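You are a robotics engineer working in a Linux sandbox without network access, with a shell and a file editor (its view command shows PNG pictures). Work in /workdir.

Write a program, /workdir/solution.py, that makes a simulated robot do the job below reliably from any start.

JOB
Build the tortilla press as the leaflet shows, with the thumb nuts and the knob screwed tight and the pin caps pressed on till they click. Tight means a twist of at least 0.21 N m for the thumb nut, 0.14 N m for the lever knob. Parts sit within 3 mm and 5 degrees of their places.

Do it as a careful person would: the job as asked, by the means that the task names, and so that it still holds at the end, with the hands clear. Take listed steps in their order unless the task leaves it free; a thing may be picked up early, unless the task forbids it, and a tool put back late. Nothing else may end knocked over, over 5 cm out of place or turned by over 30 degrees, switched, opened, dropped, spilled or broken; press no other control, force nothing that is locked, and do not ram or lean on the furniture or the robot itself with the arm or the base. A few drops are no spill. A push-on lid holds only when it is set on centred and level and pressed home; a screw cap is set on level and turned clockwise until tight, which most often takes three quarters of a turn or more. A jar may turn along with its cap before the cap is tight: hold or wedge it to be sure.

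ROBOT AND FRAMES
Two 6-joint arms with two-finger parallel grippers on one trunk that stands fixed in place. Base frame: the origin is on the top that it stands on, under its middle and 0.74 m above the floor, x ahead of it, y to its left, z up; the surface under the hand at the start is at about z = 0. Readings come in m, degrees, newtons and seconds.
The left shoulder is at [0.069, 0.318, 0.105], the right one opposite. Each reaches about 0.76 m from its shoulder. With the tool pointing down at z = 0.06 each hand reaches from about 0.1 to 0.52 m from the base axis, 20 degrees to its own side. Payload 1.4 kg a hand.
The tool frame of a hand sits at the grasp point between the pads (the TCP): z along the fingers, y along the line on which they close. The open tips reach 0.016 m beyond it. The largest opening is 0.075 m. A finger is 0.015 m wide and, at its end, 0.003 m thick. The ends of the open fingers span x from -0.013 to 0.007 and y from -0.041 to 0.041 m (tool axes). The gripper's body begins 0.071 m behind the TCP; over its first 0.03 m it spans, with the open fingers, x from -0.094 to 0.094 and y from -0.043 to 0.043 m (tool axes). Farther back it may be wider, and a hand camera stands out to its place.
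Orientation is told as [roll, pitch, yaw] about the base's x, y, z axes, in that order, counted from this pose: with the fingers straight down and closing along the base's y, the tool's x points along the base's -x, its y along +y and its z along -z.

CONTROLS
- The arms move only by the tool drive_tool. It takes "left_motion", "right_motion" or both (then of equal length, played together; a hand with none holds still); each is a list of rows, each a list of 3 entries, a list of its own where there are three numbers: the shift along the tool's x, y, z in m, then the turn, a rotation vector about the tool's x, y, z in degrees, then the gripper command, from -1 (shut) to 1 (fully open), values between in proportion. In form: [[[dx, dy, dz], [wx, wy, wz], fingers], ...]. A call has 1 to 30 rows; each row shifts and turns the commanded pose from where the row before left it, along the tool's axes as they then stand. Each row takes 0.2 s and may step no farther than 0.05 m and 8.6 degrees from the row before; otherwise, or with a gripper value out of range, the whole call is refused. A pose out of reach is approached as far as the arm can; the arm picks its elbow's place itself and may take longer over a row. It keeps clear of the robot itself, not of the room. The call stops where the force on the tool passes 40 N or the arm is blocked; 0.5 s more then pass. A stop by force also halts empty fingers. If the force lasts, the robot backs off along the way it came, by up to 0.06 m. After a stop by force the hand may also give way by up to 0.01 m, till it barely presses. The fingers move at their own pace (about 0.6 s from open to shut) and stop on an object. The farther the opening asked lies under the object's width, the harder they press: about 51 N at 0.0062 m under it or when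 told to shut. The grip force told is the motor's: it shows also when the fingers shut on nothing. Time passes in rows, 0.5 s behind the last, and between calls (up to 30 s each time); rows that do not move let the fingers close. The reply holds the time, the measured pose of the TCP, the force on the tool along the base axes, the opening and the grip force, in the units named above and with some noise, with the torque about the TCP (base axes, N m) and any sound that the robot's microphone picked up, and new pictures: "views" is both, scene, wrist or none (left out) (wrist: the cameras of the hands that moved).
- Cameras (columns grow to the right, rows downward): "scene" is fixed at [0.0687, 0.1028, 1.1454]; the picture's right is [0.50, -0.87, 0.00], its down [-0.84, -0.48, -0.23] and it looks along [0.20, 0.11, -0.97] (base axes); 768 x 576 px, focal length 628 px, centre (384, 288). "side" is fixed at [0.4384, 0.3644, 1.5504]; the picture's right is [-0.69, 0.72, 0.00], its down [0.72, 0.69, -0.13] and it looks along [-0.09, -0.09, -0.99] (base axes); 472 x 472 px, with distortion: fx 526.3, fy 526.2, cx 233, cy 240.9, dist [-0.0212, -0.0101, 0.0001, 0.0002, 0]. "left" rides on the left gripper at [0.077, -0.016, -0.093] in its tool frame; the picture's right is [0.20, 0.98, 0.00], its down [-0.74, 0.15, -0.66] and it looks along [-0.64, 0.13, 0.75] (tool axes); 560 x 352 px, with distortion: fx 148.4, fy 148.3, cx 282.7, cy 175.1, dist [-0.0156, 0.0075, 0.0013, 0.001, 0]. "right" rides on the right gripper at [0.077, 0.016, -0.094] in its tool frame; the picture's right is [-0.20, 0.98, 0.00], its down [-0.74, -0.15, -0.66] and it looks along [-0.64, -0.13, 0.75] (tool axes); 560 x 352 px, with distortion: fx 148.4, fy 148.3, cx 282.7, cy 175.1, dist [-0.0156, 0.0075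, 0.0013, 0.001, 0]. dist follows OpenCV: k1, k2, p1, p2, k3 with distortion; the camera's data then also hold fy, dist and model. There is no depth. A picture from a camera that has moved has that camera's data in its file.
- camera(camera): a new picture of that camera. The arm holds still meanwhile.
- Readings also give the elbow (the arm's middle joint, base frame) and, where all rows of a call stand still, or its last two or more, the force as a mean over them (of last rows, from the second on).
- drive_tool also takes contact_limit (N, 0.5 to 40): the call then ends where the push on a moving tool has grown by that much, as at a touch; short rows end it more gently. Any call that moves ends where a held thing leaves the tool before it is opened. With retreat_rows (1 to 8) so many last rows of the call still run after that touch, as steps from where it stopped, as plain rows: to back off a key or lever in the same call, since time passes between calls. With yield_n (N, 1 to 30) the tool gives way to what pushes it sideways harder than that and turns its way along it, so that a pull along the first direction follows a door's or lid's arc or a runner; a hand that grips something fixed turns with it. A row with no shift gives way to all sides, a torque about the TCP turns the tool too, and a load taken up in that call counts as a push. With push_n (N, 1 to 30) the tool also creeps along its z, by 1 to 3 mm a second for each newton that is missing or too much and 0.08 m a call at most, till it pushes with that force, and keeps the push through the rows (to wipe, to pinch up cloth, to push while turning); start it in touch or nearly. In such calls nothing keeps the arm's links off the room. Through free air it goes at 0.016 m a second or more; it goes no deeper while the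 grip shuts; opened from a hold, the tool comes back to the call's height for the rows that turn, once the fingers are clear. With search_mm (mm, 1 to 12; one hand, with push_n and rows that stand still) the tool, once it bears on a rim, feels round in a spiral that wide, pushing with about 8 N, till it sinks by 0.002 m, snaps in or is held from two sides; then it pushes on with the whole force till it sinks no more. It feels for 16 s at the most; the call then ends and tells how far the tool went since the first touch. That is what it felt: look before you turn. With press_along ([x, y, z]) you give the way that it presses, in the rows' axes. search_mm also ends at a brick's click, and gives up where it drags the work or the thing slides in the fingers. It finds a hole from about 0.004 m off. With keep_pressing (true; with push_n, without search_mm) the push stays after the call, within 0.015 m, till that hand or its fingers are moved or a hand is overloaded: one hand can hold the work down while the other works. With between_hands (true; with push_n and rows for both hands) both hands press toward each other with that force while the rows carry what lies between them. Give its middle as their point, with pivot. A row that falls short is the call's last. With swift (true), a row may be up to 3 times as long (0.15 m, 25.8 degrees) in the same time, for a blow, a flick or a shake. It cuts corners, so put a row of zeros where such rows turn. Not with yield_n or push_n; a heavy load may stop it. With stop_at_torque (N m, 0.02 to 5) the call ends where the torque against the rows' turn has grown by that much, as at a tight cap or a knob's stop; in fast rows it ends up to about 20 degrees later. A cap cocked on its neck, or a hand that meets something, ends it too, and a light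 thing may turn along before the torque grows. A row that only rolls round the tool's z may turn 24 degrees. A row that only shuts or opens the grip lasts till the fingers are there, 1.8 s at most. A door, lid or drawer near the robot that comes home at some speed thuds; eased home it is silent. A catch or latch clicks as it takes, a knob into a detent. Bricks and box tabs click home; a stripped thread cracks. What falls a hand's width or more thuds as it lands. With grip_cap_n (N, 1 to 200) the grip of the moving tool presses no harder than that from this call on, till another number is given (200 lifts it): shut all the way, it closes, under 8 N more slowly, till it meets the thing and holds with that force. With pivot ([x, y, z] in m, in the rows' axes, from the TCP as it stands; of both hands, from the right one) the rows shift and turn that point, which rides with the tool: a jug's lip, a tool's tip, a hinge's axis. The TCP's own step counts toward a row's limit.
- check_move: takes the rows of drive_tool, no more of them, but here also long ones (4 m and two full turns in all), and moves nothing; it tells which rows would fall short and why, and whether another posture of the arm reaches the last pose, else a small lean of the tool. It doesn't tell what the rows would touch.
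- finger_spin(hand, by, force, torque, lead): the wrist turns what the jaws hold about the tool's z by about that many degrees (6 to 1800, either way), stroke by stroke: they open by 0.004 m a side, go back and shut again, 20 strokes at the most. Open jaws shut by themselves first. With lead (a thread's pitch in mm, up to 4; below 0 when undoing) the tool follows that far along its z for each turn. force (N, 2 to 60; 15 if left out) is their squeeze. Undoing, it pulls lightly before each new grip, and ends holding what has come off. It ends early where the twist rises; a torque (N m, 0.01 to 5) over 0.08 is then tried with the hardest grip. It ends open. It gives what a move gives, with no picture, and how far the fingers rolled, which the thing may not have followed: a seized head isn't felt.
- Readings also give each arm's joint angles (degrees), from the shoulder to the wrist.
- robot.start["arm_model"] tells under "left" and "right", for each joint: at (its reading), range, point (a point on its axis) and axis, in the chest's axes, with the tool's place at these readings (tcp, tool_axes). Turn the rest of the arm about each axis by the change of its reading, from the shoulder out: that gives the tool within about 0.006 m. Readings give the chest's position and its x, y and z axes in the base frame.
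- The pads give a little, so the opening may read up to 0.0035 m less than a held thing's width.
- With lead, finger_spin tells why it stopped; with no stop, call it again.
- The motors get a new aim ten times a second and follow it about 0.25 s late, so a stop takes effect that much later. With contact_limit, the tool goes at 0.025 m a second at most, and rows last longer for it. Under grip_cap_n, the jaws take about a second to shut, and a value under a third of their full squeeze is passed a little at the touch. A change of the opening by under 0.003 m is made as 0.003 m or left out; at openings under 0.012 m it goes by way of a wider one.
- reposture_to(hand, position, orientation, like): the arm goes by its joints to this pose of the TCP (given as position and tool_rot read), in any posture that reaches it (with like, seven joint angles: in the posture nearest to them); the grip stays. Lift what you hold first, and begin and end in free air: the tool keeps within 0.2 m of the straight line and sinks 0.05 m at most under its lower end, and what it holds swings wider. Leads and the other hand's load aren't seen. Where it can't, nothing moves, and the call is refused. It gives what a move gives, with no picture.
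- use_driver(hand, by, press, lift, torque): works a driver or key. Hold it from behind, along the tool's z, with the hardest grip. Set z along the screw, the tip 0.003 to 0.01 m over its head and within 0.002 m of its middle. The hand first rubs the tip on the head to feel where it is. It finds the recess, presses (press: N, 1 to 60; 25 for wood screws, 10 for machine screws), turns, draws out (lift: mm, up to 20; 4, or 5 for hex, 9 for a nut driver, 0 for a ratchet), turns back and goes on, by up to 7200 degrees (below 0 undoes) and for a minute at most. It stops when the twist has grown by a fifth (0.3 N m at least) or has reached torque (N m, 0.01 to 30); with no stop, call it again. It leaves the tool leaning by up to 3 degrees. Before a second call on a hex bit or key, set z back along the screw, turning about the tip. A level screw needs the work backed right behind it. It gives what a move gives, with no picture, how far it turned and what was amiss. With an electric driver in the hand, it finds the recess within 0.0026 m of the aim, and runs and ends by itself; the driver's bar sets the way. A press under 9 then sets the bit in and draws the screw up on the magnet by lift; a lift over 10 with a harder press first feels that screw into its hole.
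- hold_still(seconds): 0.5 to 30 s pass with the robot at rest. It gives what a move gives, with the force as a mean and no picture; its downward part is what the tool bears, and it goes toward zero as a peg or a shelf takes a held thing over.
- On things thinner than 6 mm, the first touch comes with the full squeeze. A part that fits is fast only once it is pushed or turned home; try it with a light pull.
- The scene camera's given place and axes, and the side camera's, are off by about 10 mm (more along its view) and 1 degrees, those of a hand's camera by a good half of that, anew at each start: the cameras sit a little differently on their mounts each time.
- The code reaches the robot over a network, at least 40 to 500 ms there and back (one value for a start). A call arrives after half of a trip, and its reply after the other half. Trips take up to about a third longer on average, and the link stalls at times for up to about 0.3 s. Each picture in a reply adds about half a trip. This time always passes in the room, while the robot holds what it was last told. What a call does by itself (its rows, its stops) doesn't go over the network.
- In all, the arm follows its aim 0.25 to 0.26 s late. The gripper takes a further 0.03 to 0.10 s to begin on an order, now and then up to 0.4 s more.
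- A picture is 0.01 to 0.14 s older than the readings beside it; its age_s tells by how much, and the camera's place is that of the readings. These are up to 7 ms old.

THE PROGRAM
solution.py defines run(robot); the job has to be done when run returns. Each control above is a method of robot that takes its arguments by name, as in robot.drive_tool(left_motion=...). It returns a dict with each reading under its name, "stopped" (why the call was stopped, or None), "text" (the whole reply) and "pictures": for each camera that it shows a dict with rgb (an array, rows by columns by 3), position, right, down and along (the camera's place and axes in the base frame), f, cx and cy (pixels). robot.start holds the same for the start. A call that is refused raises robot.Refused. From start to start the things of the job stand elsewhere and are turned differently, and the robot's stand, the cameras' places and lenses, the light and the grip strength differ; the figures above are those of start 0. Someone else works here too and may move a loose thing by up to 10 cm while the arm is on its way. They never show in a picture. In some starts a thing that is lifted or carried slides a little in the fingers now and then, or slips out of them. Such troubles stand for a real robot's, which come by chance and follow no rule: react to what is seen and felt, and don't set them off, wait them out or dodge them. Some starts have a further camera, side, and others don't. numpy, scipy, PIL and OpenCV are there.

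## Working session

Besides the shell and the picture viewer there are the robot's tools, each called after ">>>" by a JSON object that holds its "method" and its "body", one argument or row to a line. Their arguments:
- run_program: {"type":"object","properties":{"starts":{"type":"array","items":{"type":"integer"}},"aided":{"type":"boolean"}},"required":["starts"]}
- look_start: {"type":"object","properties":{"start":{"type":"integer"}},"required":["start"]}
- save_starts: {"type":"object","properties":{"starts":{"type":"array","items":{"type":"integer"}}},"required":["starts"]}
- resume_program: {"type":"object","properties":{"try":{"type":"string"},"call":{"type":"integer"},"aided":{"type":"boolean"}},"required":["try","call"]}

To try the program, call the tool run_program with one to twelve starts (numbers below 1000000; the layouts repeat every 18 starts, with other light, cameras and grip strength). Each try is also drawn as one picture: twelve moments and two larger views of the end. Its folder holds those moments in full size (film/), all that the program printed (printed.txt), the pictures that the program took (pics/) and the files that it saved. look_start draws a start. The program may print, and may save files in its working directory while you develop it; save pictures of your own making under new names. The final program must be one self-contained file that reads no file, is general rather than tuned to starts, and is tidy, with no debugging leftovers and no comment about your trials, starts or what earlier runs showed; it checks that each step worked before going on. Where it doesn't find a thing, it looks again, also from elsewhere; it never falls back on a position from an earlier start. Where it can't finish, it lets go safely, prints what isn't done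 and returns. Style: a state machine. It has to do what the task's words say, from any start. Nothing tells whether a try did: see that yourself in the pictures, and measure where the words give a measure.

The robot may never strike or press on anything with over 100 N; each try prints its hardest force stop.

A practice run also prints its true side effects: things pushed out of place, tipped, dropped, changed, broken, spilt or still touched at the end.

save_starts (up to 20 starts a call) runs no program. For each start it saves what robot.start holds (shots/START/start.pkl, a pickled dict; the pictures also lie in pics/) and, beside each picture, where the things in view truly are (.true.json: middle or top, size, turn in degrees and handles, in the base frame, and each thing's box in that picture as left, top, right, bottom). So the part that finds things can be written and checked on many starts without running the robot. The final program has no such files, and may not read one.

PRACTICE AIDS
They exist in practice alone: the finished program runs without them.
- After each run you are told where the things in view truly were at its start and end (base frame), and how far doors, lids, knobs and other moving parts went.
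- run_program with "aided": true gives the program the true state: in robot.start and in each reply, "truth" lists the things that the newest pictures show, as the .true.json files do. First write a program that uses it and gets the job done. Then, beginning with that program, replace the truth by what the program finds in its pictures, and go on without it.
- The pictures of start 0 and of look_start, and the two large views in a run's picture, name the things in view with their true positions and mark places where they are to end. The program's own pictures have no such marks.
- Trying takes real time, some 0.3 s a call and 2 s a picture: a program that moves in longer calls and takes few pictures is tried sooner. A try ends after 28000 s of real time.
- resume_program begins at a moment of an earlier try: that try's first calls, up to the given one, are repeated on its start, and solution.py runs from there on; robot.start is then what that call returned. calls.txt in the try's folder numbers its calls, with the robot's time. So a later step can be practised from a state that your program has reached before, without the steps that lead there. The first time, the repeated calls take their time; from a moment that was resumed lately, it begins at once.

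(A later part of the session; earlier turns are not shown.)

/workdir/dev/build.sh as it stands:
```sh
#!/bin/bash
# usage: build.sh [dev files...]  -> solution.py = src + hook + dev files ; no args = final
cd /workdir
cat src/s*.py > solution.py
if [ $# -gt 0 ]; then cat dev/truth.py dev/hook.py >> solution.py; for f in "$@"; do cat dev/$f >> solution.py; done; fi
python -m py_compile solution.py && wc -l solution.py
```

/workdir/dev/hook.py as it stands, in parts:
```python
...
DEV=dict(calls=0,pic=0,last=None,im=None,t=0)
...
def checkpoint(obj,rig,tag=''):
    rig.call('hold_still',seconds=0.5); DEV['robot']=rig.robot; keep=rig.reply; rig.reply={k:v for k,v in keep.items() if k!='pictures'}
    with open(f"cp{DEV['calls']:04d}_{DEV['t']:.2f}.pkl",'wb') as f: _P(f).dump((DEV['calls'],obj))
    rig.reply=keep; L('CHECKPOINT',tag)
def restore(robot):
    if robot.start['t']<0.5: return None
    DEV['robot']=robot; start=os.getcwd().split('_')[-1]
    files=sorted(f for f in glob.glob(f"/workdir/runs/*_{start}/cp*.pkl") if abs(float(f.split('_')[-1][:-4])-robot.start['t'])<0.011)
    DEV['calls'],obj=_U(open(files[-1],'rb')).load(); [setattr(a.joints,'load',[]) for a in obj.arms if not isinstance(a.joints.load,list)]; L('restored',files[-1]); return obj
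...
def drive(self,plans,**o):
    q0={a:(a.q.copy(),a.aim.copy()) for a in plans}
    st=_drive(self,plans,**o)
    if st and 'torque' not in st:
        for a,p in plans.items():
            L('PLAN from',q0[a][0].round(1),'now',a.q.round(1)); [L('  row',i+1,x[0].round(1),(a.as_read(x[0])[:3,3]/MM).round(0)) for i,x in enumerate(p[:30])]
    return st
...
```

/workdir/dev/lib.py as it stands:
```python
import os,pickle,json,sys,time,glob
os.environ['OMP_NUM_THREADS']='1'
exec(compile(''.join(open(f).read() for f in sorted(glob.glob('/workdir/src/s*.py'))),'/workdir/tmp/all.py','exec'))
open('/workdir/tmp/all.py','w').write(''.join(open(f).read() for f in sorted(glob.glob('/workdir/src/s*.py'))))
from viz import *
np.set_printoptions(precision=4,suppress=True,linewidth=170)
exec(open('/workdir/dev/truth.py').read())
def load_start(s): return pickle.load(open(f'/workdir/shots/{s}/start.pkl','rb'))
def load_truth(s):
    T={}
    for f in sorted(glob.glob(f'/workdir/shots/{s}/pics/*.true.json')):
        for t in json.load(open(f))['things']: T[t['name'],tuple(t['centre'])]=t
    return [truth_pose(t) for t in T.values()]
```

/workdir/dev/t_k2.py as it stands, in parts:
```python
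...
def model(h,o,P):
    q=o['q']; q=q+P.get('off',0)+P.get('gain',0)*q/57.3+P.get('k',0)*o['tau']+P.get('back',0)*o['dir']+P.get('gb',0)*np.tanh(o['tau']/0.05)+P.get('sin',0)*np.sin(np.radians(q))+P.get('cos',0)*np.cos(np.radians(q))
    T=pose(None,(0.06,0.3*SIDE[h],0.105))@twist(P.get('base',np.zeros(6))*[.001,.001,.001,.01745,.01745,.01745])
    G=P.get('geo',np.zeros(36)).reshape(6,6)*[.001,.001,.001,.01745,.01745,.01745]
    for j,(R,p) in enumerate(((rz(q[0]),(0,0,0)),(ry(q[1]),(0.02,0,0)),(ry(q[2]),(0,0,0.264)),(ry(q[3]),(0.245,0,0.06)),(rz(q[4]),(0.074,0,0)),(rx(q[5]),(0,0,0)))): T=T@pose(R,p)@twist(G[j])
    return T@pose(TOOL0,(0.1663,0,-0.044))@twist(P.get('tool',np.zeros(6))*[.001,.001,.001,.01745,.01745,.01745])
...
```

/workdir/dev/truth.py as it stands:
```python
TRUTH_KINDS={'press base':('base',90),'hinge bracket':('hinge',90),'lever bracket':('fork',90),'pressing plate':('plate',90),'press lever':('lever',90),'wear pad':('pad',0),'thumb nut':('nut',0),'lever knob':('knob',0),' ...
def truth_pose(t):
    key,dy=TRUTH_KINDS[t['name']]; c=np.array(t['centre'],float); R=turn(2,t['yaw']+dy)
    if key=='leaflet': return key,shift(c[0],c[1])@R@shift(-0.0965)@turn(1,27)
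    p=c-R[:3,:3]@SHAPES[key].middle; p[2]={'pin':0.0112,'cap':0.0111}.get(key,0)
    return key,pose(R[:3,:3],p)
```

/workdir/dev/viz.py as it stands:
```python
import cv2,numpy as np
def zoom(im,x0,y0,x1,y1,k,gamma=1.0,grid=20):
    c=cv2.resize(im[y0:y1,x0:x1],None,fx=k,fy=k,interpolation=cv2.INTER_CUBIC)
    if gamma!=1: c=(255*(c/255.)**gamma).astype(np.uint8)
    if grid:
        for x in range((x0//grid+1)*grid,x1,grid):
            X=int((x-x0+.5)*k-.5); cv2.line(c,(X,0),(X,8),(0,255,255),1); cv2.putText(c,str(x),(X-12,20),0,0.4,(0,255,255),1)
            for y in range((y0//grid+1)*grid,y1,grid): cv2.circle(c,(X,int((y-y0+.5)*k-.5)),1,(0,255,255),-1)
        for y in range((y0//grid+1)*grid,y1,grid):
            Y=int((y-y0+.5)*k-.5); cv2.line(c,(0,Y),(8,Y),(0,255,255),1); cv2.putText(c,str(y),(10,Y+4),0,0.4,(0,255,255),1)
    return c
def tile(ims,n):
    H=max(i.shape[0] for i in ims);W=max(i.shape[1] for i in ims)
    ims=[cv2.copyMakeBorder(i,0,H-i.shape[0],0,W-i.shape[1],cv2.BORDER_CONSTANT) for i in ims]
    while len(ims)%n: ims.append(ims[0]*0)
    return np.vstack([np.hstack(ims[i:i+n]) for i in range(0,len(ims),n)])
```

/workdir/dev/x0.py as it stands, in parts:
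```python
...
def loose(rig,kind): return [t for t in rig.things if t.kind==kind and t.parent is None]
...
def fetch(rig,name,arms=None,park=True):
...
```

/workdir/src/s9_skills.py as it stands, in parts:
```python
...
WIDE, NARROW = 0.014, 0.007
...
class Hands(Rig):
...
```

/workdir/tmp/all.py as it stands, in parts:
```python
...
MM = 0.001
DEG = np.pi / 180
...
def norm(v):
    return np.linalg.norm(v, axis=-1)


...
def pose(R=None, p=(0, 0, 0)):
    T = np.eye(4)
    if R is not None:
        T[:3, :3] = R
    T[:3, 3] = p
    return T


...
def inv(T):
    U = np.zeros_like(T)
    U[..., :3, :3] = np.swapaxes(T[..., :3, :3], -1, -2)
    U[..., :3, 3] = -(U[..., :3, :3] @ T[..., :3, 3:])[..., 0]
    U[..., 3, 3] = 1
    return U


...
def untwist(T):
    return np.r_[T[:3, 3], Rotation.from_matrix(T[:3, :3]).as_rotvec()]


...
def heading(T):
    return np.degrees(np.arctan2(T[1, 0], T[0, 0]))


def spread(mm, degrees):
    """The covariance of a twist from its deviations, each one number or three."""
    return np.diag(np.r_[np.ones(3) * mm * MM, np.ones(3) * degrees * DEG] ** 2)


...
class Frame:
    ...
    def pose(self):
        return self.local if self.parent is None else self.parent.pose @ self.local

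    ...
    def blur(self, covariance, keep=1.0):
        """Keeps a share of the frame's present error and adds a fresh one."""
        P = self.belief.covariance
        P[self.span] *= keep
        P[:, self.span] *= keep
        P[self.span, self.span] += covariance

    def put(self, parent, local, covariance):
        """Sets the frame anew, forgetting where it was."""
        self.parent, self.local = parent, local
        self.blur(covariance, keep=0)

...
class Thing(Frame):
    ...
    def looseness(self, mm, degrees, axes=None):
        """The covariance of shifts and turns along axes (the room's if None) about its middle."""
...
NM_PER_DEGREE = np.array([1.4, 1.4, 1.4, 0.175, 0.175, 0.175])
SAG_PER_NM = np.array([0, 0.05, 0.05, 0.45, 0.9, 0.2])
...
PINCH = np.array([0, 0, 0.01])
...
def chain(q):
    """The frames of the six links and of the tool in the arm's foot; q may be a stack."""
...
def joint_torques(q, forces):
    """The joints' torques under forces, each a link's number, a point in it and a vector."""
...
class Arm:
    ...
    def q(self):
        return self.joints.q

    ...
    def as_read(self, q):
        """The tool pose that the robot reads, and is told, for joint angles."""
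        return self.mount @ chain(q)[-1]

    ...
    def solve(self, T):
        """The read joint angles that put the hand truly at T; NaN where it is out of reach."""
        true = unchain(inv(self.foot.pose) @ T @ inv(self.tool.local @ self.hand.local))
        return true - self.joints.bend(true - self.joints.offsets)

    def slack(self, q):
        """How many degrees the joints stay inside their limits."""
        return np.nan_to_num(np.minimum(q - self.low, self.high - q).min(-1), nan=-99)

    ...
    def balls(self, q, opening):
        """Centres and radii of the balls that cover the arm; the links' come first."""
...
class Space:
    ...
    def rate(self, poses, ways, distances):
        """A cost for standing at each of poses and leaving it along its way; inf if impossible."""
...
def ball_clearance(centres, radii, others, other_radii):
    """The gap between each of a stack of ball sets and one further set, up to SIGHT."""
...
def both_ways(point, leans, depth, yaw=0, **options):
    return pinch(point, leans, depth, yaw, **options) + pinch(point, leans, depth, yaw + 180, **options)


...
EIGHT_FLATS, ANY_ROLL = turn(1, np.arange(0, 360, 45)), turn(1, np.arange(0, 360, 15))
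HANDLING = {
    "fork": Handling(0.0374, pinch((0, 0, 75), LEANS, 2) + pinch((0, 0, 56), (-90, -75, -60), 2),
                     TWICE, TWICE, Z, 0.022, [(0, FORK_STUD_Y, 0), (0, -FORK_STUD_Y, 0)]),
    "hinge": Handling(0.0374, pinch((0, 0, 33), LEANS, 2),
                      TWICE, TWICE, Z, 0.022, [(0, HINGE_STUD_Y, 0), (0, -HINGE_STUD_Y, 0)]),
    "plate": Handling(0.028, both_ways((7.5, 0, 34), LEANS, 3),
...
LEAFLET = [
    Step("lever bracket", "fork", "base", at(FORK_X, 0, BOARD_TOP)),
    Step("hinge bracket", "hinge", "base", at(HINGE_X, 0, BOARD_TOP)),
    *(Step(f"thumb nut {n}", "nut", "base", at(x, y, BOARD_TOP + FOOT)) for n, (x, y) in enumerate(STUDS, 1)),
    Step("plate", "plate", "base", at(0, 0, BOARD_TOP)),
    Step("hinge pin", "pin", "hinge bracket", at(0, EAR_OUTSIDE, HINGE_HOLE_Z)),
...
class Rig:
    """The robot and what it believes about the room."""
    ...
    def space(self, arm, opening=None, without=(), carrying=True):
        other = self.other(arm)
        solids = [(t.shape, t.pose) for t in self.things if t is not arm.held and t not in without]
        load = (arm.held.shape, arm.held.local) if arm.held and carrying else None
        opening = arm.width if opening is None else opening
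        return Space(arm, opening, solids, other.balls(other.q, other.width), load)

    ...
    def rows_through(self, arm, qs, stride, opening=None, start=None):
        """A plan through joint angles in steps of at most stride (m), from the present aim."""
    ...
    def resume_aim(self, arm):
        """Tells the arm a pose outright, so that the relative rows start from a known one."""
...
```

```bash
cd /workdir; grep "^\[25[79] \|^\[26[01] \|^\[27[289] \|^\[285 " runs/027_start13/log.txt | grep drive | cut -c150-900; cat runs/027_start13/printed.txt | head; python - <<'E'
import pickle
d=pickle.load(open('/workdir/runs/027_start13/view0258.pkl','rb'))
import numpy as np
np.set_printoptions(precision=3,suppress=True)
for k,v in d['arms'].items(): print(k,v[0],v[1],v[2][:3,3],v[3][:3,3])
E
ls runs/027_start13/film
```

```text
 0.33, 0.04] w=21.1/58.1   stops so far: 1
 0.46, 0.2] w=21.1/58.4   stops so far: 1
.15, 0.16, 0.06] w=21.1/58.0   stops so far: 1
=[0.08, 0.04, 0.07] w=21.1/58.6   stops so far: 1
, 0.03] w=20.9/57.8 r n=6 p=[240.58 -45.84 117.12] lag=[ 28.88 -17.05  -7.72] dq=[-12.55   6.28  -6.72   8.01   8.74  -2.57] F=[-0.1, -1.1, -0.8] M=[-0.06, -0.04, 0.02] w=21.1/57.4   stops so far: 1
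, -0.34, -0.87] w=20.9/57.7 r n=6 p=[234.92 -27.5  121.25] lag=[ 52.13 -74.33 -70.63] dq=[-15.62   6.26  -4.18  22.4    3.11  -2.17] F=[5.2, -17.0, -3.1] M=[1.25, 0.15, 1.38] w=21.1/58.2   stops so far: 1
4, -0.08] w=20.9/58.1 r n=10 p=[245.17 -81.74 104.4 ] lag=[ 26.49 -24.92  -7.22] dq=[-12.66   5.93  -6.57   9.11   7.59  -3.4 ] F=[-0.4, 0.0, 0.3] M=[0.07, -0.02, 0.0] w=21.1/58.3   stops so far: 1
8, 0.0, 0.04] w=27.8/0.2   stops so far: 1
Traceback (most recent call last):
  File "solution.py", line 1728, in run
    arm,knob,anchor,seat=set_down(rig,'knob',over=-0.003); rig.job=(arm,knob,anchor,seat); checkpoint(rig,rig,'knob on')
                         ~~~~~~~~^^^^^^^^^^^^^^^^^^^^^^^^
  File "solution.py", line 1703, in set_down
    arm,thing,anchor,seat,hover=fetch(rig,name,**kw); base=rig.fitted['base']; how=HANDLING[thing.kind]
left [-89.408 -19.413  47.122  30.643  41.755  22.145] 0.0209 [0.117 0.18  0.13 ] [0.183 0.062 0.11 ]
right [ 76.741 -17.542  44.843  24.554 -27.819 -33.807] 0.0211 [ 0.183 -0.16   0.146] [ 0.226 -0.048  0.106]
00_347s.png
01_366s.png
02_388s.png
03_409s.png
04_434s.png
05_460s.png
06_514s.png
07_542s.png
08_573s.png
09_604s.png
10_637s.png
11_651s.png
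```

View /workdir/runs/027_start13/film.png

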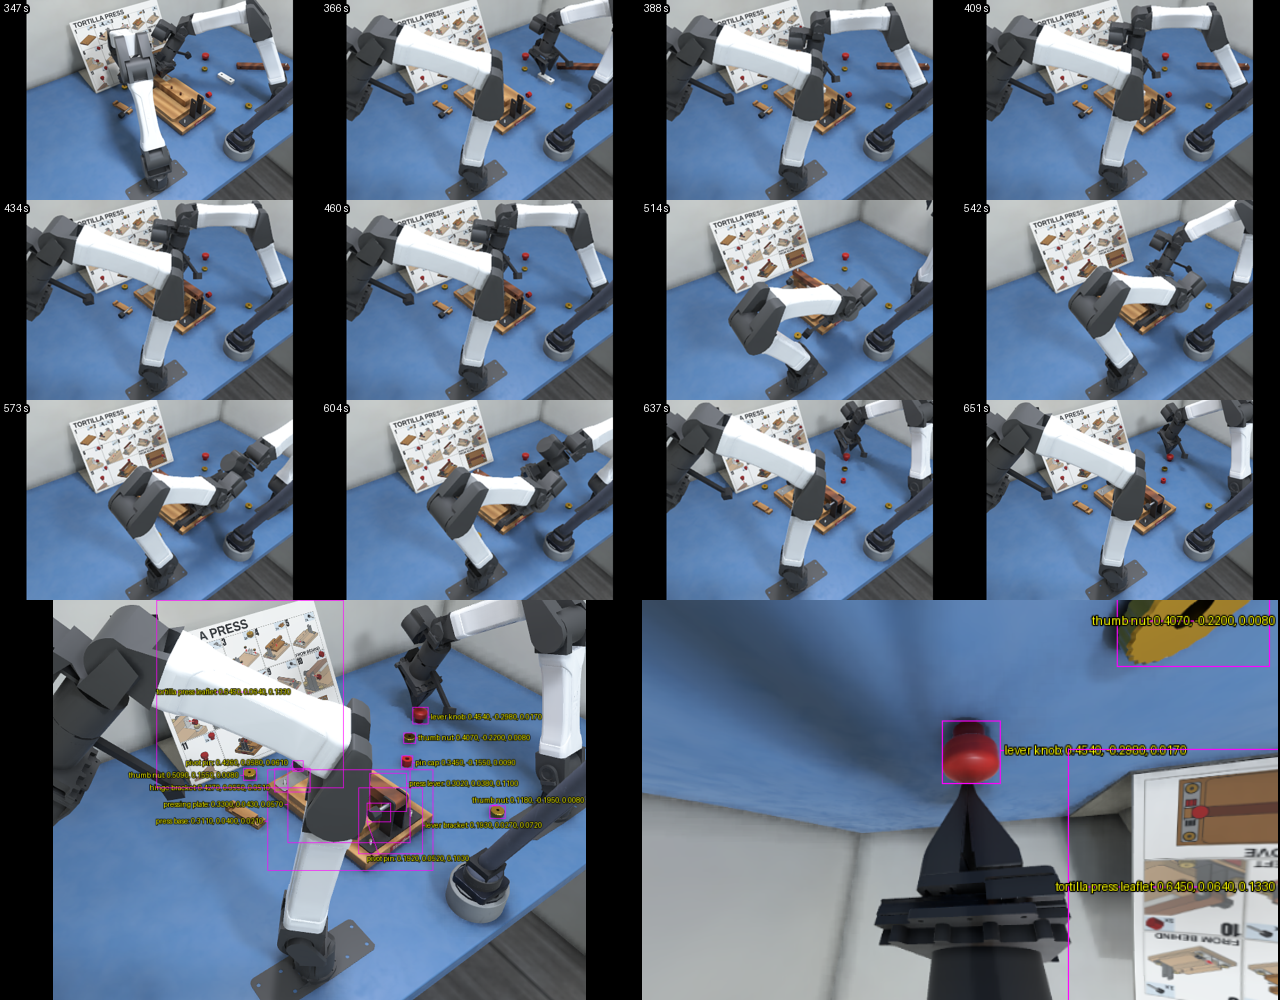

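```bash
cd /workdir; sed -i "s/extra=\[l for l in r\['text'\].split('\\\\n') if not l.startswith(('left','right','t:','chest'))\]/extra=[l for l in r['text'].split('\\\\n') if not l.startswith(('left_','right_','left joints allow','right joints allow','t:','chest','stops so far'))]/" dev/hook.py; grep -n "extra=" dev/hook.py
cat > dev/x13.py <<'E'
def rows_for(arm,aims):
    rows=[];last=arm.aim
    for a in aims:
        s=untwist(inv(arm.as_read(last))@arm.as_read(a)); rows.append([s[:3].tolist(),(s[3:]/DEG).tolist(),-1.0]); last=a
    return rows
def run(robot):
    rig=restore(robot); left,right=rig.arms; base=rig.fitted['base']
    d0=Rig.drive
    def spy(self,plans,**o):
        if right.held and len(plans[right])>8:
            checkpoint(rig,rig,'cap held')
            p=plans[right]; print(robot.check_move(right_motion=rows_for(right,[a for a,_ in p]))['text'])
            for a,_ in p: print(a.round(1), (right.as_read(a)[:3,3]/MM).round(0), round(ball_clearance(*[x[None] if i==0 else x for i,x in enumerate(right.balls(a,0.02))],*left.balls(left.q,0.02))[0]/MM))
            d0(self,plans,**o); print(rig.reply['text']); raise SystemExit
        return d0(self,plans,**o)
    Rig.drive=spy
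    try: r=fetch(rig,'lever cap',[right],park=False)
    except Trouble:
        t=next(t for t in DEV['truth'] if t['name']=='pin cap' and t['centre'][2]<0.02); c=loose(rig,'cap')[0]
        c.put(None,truth_pose(t)[1],spread(.01,.01)); c.blur(c.looseness((2,2,.15),(.05,.05,1)))
        try: r=fetch(rig,'lever cap',[right],park=False)
        except SystemExit: pass
E
dev/build.sh x0.py x13.py
```

```text
20:        extra=[l for l in r['text'].split('\n') if not l.startswith(('left_','right_','left joints allow','right joints allow','t:','chest','stops so far'))]
1735 solution.py
```

>>> {"method": "resume_program", "body": {
  "try": "026_start13",
  "call": 245,
  "aided": true
}}

```text
start 13: the program ran to its end; ended at 550 s after 14 calls; force stops 0; side effects: press hinge pin is still touched; press hinge cap is still touched; picture: runs/028_start13/film.png
truly, at the start (base frame, m): press base middle [0.311, 0.042, 0.021], turned -84.0 degrees; hinge bracket middle [0.194, 0.382, 0.025], turned -180.0 degrees; lever bracket middle [0.233, -0.162, 0.046], turned -6.0 degrees; pressing plate middle [0.459, 0.417, 0.031], turned -88.0 degrees; pivot pin middle [0.376, 0.227, 0.011], turned 50.0 degrees; wear pad middle [0.299, -0.251, 0.009], turned 5.0 degrees; press lever middle [0.261, -0.462, 0.017], turned 143.0 degrees; pivot pin middle [0.433, 0.244, 0.011], turned 50.0 degrees; thumb nut middle [0.205, 0.195, 0.008], turned 153.0 degrees; thumb nut middle [0.509, 0.155, 0.008], turned 55.0 degrees; thumb nut middle [0.118, -0.195, 0.008], turned -166.0 degrees; thumb nut middle [0.407, -0.22, 0.008], turned -107.0 degrees; pin cap middle [0.261, -0.109, 0.011], turned -24.0 degrees; pin cap middle [0.374, -0.132, 0.011],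 turned -42.0 degrees; lever knob middle [0.474, -0.286, 0.017], turned 180.0 degrees; pin rest middle [0.408, 0.225, 0.007], turned -73.0 degrees
truly, at the end (base frame, m): press base middle [0.311, 0.042, 0.021], turned -84.0 degrees; hinge bracket middle [0.427, 0.055, 0.051], turned 96.0 degrees; lever bracket middle [0.192, 0.028, 0.072], turned -84.0 degrees; pressing plate middle [0.33, 0.044, 0.057], turned -84.0 degrees; pivot pin middle [0.19, 0.03, 0.104], turned 6.0 degrees; wear pad middle [0.3, 0.041, 0.085], turned 6.0 degrees; press lever middle [0.299, 0.04, 0.11], turned -84.0 degrees; pivot pin middle [0.427, 0.058, 0.061], turned -173.0 degrees; thumb nut middle [0.205, 0.195, 0.008], turned 153.0 degrees; thumb nut middle [0.509, 0.155, 0.008], turned 55.0 degrees; thumb nut middle [0.118, -0.195, 0.008], turned -166.0 degrees; thumb nut middle [0.407, -0.22, 0.008], turned -107.0 degrees; pin cap middle [0.235, -0.043, 0.1], turned -6.0 degrees; pin cap middle [0.43, 0.027, 0.061], turned 7.0 degrees; lever knob middle [0.474, -0.286, 0.017], turned 180.0 degrees; pin rest middle [0.408, 0.225, 0.007], turned -73.0 degrees
right hand would fall short: row 10, 11 (row 10: the arm would meet the other arm; short by 0.009 m and 2.0 degrees; no clear posture reaches the last pose from here; it does with the tool turned by [-6.0, 13.0, 5.0] degrees about the base axes)
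[ 35.8  -0.3  29.9  38.6  16.7 -44.3] [311. -97.  64.] 40
[ 40.4  -2.3  30.9  37.5  12.2 -43.3] [302. -87.  69.] 40
[ 44.9  -4.6  32.   36.4   7.8 -42.3] [293. -78.  76.] 40
[ 49.5  -6.8  33.1  35.3   3.3 -41.3] [283. -69.  84.] 40
[ 54.   -9.1  34.3  34.2  -1.1 -40.3] [273. -61.  93.] 40
[ 58.6 -11.4  35.4  33.1  -5.6 -39.3] [262. -53. 102.] 32
[ 67.6 -14.1  39.6  28.3 -14.3 -37.2] [240. -39. 105.] 16
[ 72.1 -15.5  41.7  25.8 -18.7 -36.2] [228. -34. 107.] 11
[ 76.6 -16.9  43.8  23.4 -23.  -35.2] [216. -29. 110.] -9
[ 81.1 -18.3  45.9  21.  -27.4 -34.1] [203. -25. 113.] -28
[ 85.6 -19.6  48.   18.5 -31.8 -33.1] [190. -22. 117.] -40
t: 549.8
left_position: [0.1849, 0.0605, 0.1131]
left_tool_rot: [48.9, -15.4, -106.8]
left_wrist_force: [-4.2, 3.1, 2.2]
left_wrist_torque: [-0.44, -0.3, -0.45]
left_width: 0.0209
left_finger_force: 57.7
left_joint angles: [89.7, -19.4, 0.0, 137.1, 30.8, 132.0, -22.4]
left_elbow: [0.06, 0.368, 0.3539]
right_position: [0.224, -0.044, 0.1112]
right_tool_rot: [-43.4, -18.0, 107.1]
right_wrist_force: [4.9, -4.0, -0.5]
right_wrist_torque: [0.36, 0.29, 0.07]
right_width: 0.0211
right_finger_force: 58.0
right_joint angles: [76.8, -17.2, 0.0, 134.5, 24.6, 118.6, -33.2]
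right_elbow: [0.0469, -0.3559, 0.3571]
right hand out of reach, approached as far as the arm can: row 10 (row 10: the arm would meet the other arm; short by 0.009 m and 2.0 degrees)
right joints allow a turn about the tool's z of: [160.0, 0.0]
chest position: [-0.0001, -0.0002, 0.105]
chest axes: [[1.0, 0.0, 0.0], [0.0, 1.0, 0.0], [0.0, 0.0, 1.0]]
stops so far: 1
```

```bash
cd /workdir; cat runs/028_start13/printed.txt; grep CHECK runs/028_start13/log.txt
```

```text
right hand would fall short: row 10, 11 (row 10: the arm would meet the other arm; short by 0.009 m and 2.0 degrees; no clear posture reaches the last pose from here; it does with the tool turned by [-6.0, 13.0, 5.0] degrees about the base axes)
[ 35.8  -0.3  29.9  38.6  16.7 -44.3] [311. -97.  64.] 40
[ 40.4  -2.3  30.9  37.5  12.2 -43.3] [302. -87.  69.] 40
[ 44.9  -4.6  32.   36.4   7.8 -42.3] [293. -78.  76.] 40
[ 49.5  -6.8  33.1  35.3   3.3 -41.3] [283. -69.  84.] 40
[ 54.   -9.1  34.3  34.2  -1.1 -40.3] [273. -61.  93.] 40
[ 58.6 -11.4  35.4  33.1  -5.6 -39.3] [262. -53. 102.] 32
[ 67.6 -14.1  39.6  28.3 -14.3 -37.2] [240. -39. 105.] 16
[ 72.1 -15.5  41.7  25.8 -18.7 -36.2] [228. -34. 107.] 11
[ 76.6 -16.9  43.8  23.4 -23.  -35.2] [216. -29. 110.] -9
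[ 81.1 -18.3  45.9  21.  -27.4 -34.1] [203. -25. 113.] -28
[ 85.6 -19.6  48.   18.5 -31.8 -33.1] [190. -22. 117.] -40
t: 549.8
left_position: [0.1849, 0.0605, 0.1131]
left_tool_rot: [48.9, -15.4, -106.8]
left_wrist_force: [-4.2, 3.1, 2.2]
left_wrist_torque: [-0.44, -0.3, -0.45]
left_width: 0.0209
left_finger_force: 57.7
left_joint angles: [89.7, -19.4, 0.0, 137.1, 30.8, 132.0, -22.4]
left_elbow: [0.06, 0.368, 0.3539]
right_position: [0.224, -0.044, 0.1112]
right_tool_rot: [-43.4, -18.0, 107.1]
right_wrist_force: [4.9, -4.0, -0.5]
right_wrist_torque: [0.36, 0.29, 0.07]
right_width: 0.0211
right_finger_force: 58.0
right_joint angles: [76.8, -17.2, 0.0, 134.5, 24.6, 118.6, -33.2]
right_elbow: [0.0469, -0.3559, 0.3571]
right hand out of reach, approached as far as the arm can: row 10 (row 10: the arm would meet the other arm; short by 0.009 m and 2.0 degrees)
right joints allow a turn about the tool's z of: [160.0, 0.0]
chest position: [-0.0001, -0.0002, 0.105]
chest axes: [[1.0, 0.0, 0.0], [0.0, 1.0, 0.0], [0.0, 0.0, 1.0]]
stops so far: 1
[257 547s] CHECKPOINT cap held
```

```bash
cd /workdir
cat > dev/t_pair.py <<'E'
from lib import *
class FR:
    def __init__(s,st): s.start=st
def world(s):
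    rig=Hands(FR(load_start(s)))
    for k,T in load_truth(s): rig.things.append(Thing(rig.belief,k,T,spread(1,1)))
    return rig
def fit_upto(rig,name):
    fitted={'base':next(t for t in rig.things if t.kind=='base')}
    for st in LEAFLET:
        if st.name==name: return fitted,st
        t=next((t for t in rig.things if t.kind==st.kind and t not in fitted.values()),None)
        if t is None: t=Thing(rig.belief,st.kind,np.eye(4),spread(1,1)); rig.things.append(t)
        t.local=fitted[st.anchor].pose@st.seat; fitted[st.name]=t
def options(rig,arm,T,grips,rolls,width,way,dist,without=()):
    sp=rig.space(arm,width+NARROW,without=without); sp.other=None
    poses=((T@rolls)[:,None]@np.array([g.pose for g in grips])).reshape(-1,4,4)
    c=sp.rate(poses,way if way is not None else -poses[:,:3,2],dist); i=np.flatnonzero(np.isfinite(c))
    return poses[i],c[i],i
def give(arm,q,way):
    aim=q+joint_torques(q,[(6,PINCH,way*18)])*(1/NM_PER_DEGREE+SAG_PER_NM)
    return norm(chain(aim)[-1][:,:3,3]-chain(q)[-1][:,:3,3]),arm.slack(aim)
if __name__=='__main__':
  for s in range(18):
    out=''
    for name in('hinge cap','lever cap'):
        rig=world(s); L_,R_=rig.arms; f,st=fit_upto(rig,name); pin=f[name[:-3]+'pin']; way=f['base'].pose[:3,1]
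        H,hc,hi=options(rig,L_,pin.pose,both_ways((0,10.5,0),range(-90,91,15),10.5,yaw=90),ANY_ROLL,.0214,None,(0,.004,.015,.03),[pin])
        C,cc,ci=options(rig,R_,f[st.anchor].pose@st.seat,HANDLING['cap'].grips,ANY_ROLL,.0219,-way,(0,.004,.01,.02))
        ins=[len(options(rig,a,pin.pose,HANDLING['pin'].grips,ANY_ROLL,.0214,way,(0,.004,.03,.058),[pin])[1]) for a in rig.arms]
        best=None
        if len(H) and len(C):
            qh,qc=L_.solve(H),R_.solve(C); gh,sh=give(L_,qh,-way); gc,sc=give(R_,qc,way)
            bh,rh=L_.balls(qh,.028); bc,rc=R_.balls(qc,.028)
            G=np.array([ball_clearance(bc,rc,b,rh) for b in bh])
            tot=(hc+gh/0.1+5*(sh<0))[:,None]+cc+gc/0.1+5*(sc<0)+3*(1-np.minimum(G/0.02,1))**2+np.where(G<0.003,np.inf,0)
            a,b=np.unravel_index(tot.argmin(),tot.shape)
            best=f"cost {tot[a,b]:.1f} gap {G[a,b]/MM:.0f} give {gh[a]/MM:.0f},{gc[b]/MM:.0f} hold lean {hi[a]%13*15-90} roll {hi[a]//26*15} cap lean {ci[b]%9*9-36} roll {ci[b]//18*15}"
        out+=f" | ins {ins} H{len(H)} C{len(C)} {best}"
    b=f['base'].pose; print(s,b[:2,3].round(2),round(heading(b)),'LF' if any(t.kind=='leaflet' for t in rig.things) else '--',out,flush=True)
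E
cd dev; time python t_pair.py
```

```text
0 [0.37 0.25] -1 --  | ins [34, 0] H28 C1 cost 3.3 gap 40 give 64,140 hold lean 45 roll 345 cap lean -36 roll 315 | ins [39, 0] H22 C18 cost 1.4 gap 29 give 44,69 hold lean 45 roll 315 cap lean 36 roll 270
1 [ 0.37 -0.25] 9 --  | ins [2, 27] H12 C33 cost 1.6 gap 40 give 51,75 hold lean -75 roll 45 cap lean 36 roll 345 | ins [11, 39] H78 C47 cost 0.7 gap 40 give 17,56 hold lean -90 roll 105 cap lean 18 roll 300
2 [0.38 0.16] 1 --  | ins [34, 0] H35 C5 cost 2.4 gap 40 give 65,139 hold lean 45 roll 0 cap lean -36 roll 330 | ins [43, 7] H41 C26 cost 1.0 gap 40 give 23,61 hold lean 60 roll 0 cap lean -36 roll 45
3 [0.35 0.16] 3 --  | ins [35, 0] H35 C5 cost 2.2 gap 34 give 59,130 hold lean 45 roll 0 cap lean -36 roll 345 | ins [31, 8] H37 C24 cost 0.8 gap 40 give 14,62 hold lean 75 roll 330 cap lean -36 roll 45
4 [0.36 0.06] 0 --  | ins [30, 1] H31 C12 cost 2.1 gap 40 give 67,113 hold lean 45 roll 0 cap lean -36 roll 0 | ins [24, 21] H50 C25 cost 0.9 gap 40 give 25,64 hold lean -75 roll 30 cap lean -36 roll 45
5 [ 0.32 -0.  ] -2 --  | ins [26, 7] H35 C23 cost 1.7 gap 40 give 47,96 hold lean -75 roll 45 cap lean -36 roll 15 | ins [18, 20] H36 C20 cost 0.9 gap 40 give 21,63 hold lean -75 roll 45 cap lean -36 roll 45
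6 [ 0.36 -0.04] 0 --  | ins [13, 6] H24 C30 cost 1.4 gap 40 give 51,75 hold lean -75 roll 45 cap lean 36 roll 15 | ins [21, 31] H51 C25 cost 1.0 gap 40 give 21,73 hold lean -90 roll 30 cap lean -36 roll 30
7 [0.36 0.14] 3 --  | ins [35, 0] H33 C7 cost 2.2 gap 34 give 60,129 hold lean 45 roll 0 cap lean -36 roll 345 | ins [33, 10] H43 C25 cost 0.8 gap 40 give 12,63 hold lean 75 roll 0 cap lean -36 roll 45
8 [0.35 0.26] 0 --  | ins [36, 0] H28 C2 cost 2.4 gap 34 give 61,138 hold lean 45 roll 345 cap lean -36 roll 330 | ins [32, 0] H16 C16 cost 2.1 gap 40 give 57,104 hold lean 30 roll 315 cap lean -36 roll 15
9 [0.33 0.1 ] 1 --  | ins [36, 0] H37 C8 cost 2.0 gap 40 give 58,114 hold lean 45 roll 0 cap lean -36 roll 0 | ins [27, 10] H49 C21 cost 0.7 gap 40 give 8,63 hold lean 75 roll 30 cap lean -36 roll 45
10 [ 0.37 -0.06] 3 --  | ins [9, 9] H22 C32 cost 1.6 gap 40 give 69,77 hold lean -60 roll 30 cap lean 36 roll 0 | ins [22, 34] H57 C36 cost 0.8 gap 40 give 26,50 hold lean -90 roll 30 cap lean 36 roll 15
11 [0.36 0.16] 0 --  | ins [35, 0] H35 C4 cost 2.2 gap 34 give 63,131 hold lean 45 roll 0 cap lean -36 roll 345 | ins [40, 8] H39 C26 cost 0.9 gap 40 give 22,62 hold lean 60 roll 0 cap lean -36 roll 45
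12 [ 0.34 -0.04] -3 --  | ins [20, 8] H28 C28 cost 1.6 gap 40 give 77,70 hold lean -60 roll 15 cap lean 36 roll 15 | ins [20, 28] H48 C25 cost 1.0 gap 40 give 20,74 hold lean 90 roll 210 cap lean -36 roll 30
13 [0.31 0.04] 6 --  | ins [27, 3] H35 C23 cost 1.9 gap 40 give 61,108 hold lean -60 roll 30 cap lean -36 roll 0 | ins [18, 14] H33 C19 cost 0.9 gap 40 give 24,64 hold lean -75 roll 45 cap lean -36 roll 45
14 [0.37 0.24] 0 --  | ins [35, 0] H28 C2 cost 2.7 gap 34 give 64,139 hold lean 45 roll 345 cap lean -36 roll 330 | ins [36, 0] H22 C19 cost 1.4 gap 37 give 42,70 hold lean 45 roll 315 cap lean 36 roll 270
15 [ 0.3  -0.02] 0 --  | ins [14, 10] H26 C29 cost 1.3 gap 40 give 38,67 hold lean -75 roll 45 cap lean 36 roll 15 | ins [15, 17] H33 C19 cost 1.0 gap 40 give 31,64 hold lean -75 roll 60 cap lean -36 roll 45
16 [ 0.36 -0.07] -5 --  | ins [20, 8] H28 C30 cost 1.5 gap 40 give 57,71 hold lean -75 roll 45 cap lean 36 roll 15 | ins [22, 31] H57 C23 cost 1.0 gap 40 give 20,73 hold lean -90 roll 45 cap lean -36 roll 30
17 [0.36 0.24] -3 --  | ins [34, 0] H28 C2 cost 2.4 gap 34 give 63,138 hold lean 45 roll 345 cap lean -36 roll 330 | ins [38, 0] H21 C17 cost 1.9 gap 40 give 48,83 hold lean 45 roll 330 cap lean -36 roll 30
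real	0m8.889s
user	0m8.531s
sys	0m0.216s
```

```bash
cd /workdir; ls shots | tr '\n' ' '; ls shots/0/pics; python - <<'E'
import cv2,numpy as np,glob
ims=[cv2.resize(cv2.imread(glob.glob(f'/workdir/shots/{s}/pics/*scene.png')[0]),(480,360),interpolation=cv2.INTER_AREA) for s in range(18)]
for s,i in enumerate(ims): cv2.putText(i,str(s),(5,20),0,.7,(0,255,255),2)
cv2.imwrite('/workdir/tmp/a.png',np.vstack([np.hstack(ims[i:i+3]) for i in (0,3,6)]))
cv2.imwrite('/workdir/tmp/b.png',np.vstack([np.hstack(ims[i:i+3]) for i in (9,12,15)]))
E
```

```text
0 1 10 11 12 13 14 15 16 17 2 3 4 5 6 7 8 9 000_left.json
000_left.png
000_left.true.json
000_right.json
000_right.png
000_right.true.json
000_scene.json
000_scene.png
000_scene.true.json
000_side.json
000_side.png
000_side.true.json
```

View /workdir/tmp/a.png

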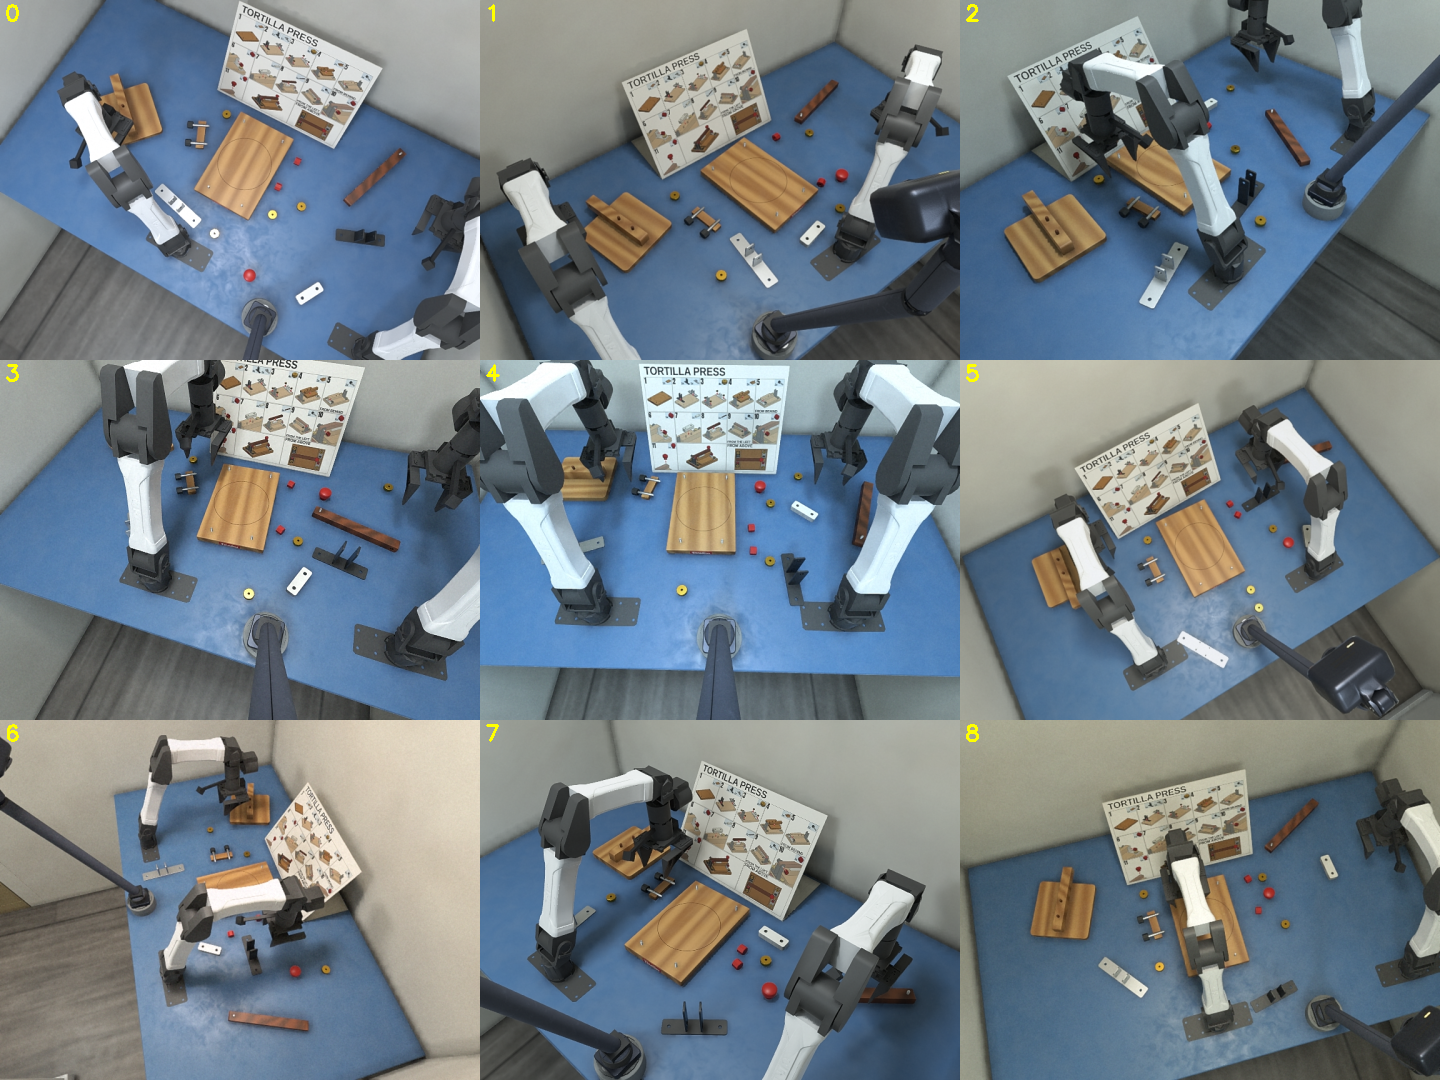

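View /workdir/tmp/b.png

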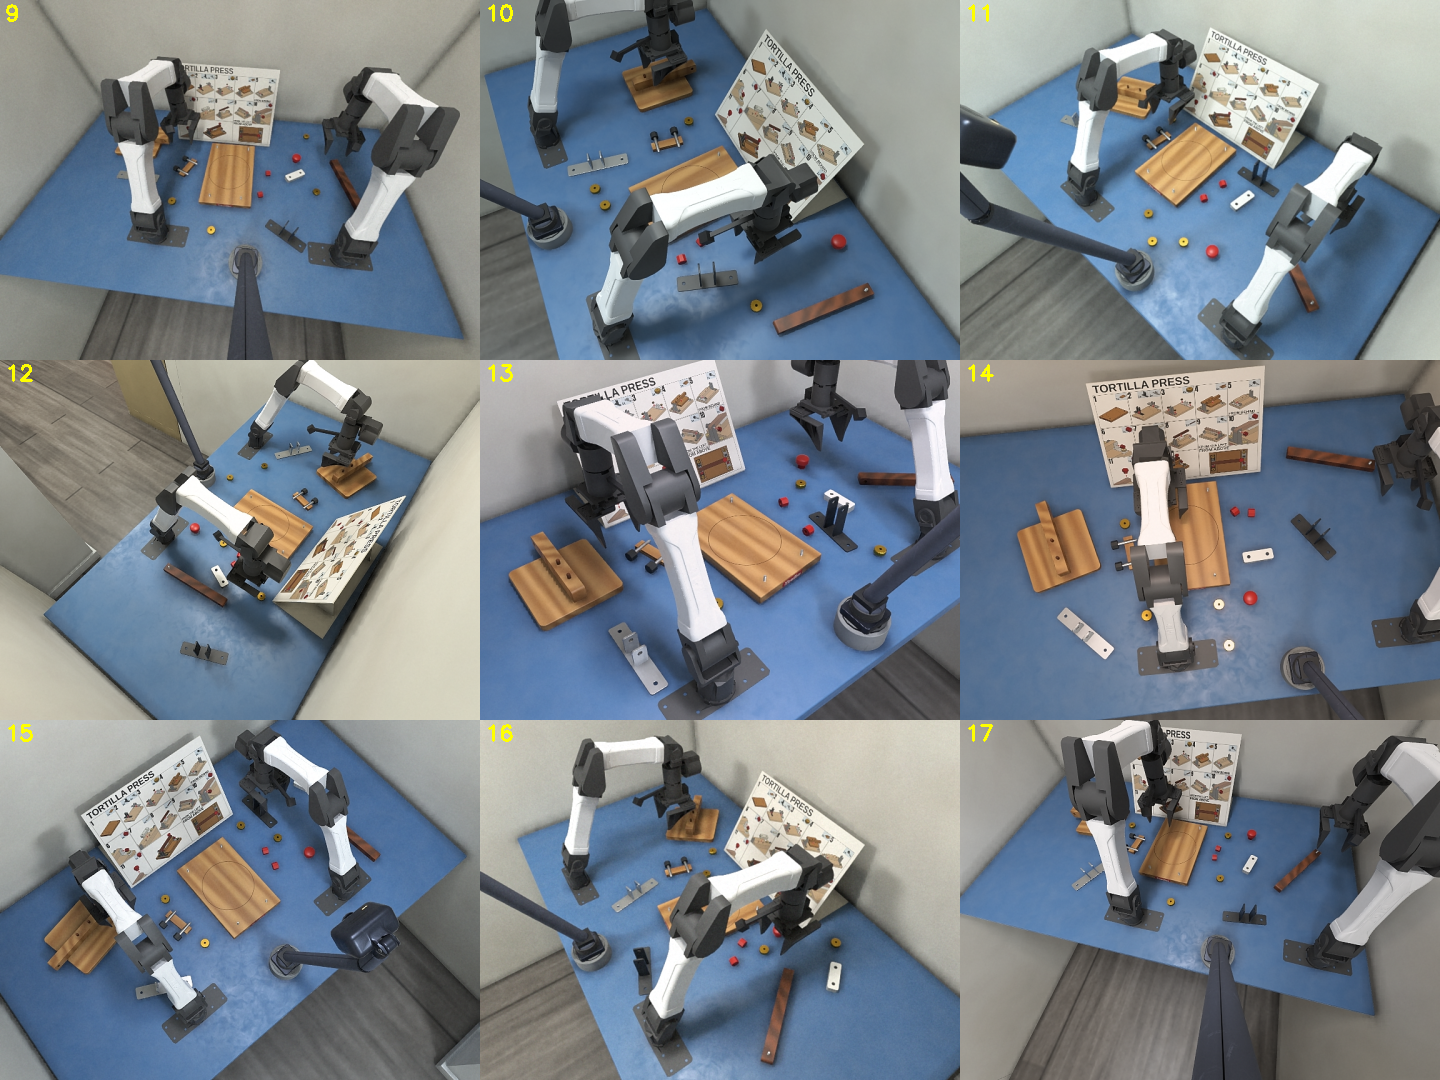

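```bash
cd /workdir
cat > dev/x14.py <<'E'
def run(robot):
    rig=Hands(robot); rec=[('start',robot.start)]
    def go(qs):
        rig.drive({a:rig.rows_through(a,[q],0.045,0.075) for a,q in zip(rig.arms,qs)}); rec.append(('move',rig.reply))
    for a in rig.arms: rig.resume_aim(a)
    H=np.array([0,0,-5,85,0,0.]); S=np.eye(6)[0]; R=np.eye(6)[5]
    go([H+S*a.q[0] for a in rig.arms])
    for s,rolls in((65,(0,110,-110)),(0,(-110,0,110)),(-65,(110,-110,0))):
        for r in rolls:
            go([H+S*s+R*r]*2)
            for c in ['left','right']+(['scene']+(['side'] if 'side' in robot.start['pictures'] else []) if r==0 else []):
                rec.append((c,robot.camera(camera=c)))
    pickle.dump(rec,open('rec.pkl','wb'))
E
dev/build.sh x0.py x14.py
```

```text
1726 solution.py
```

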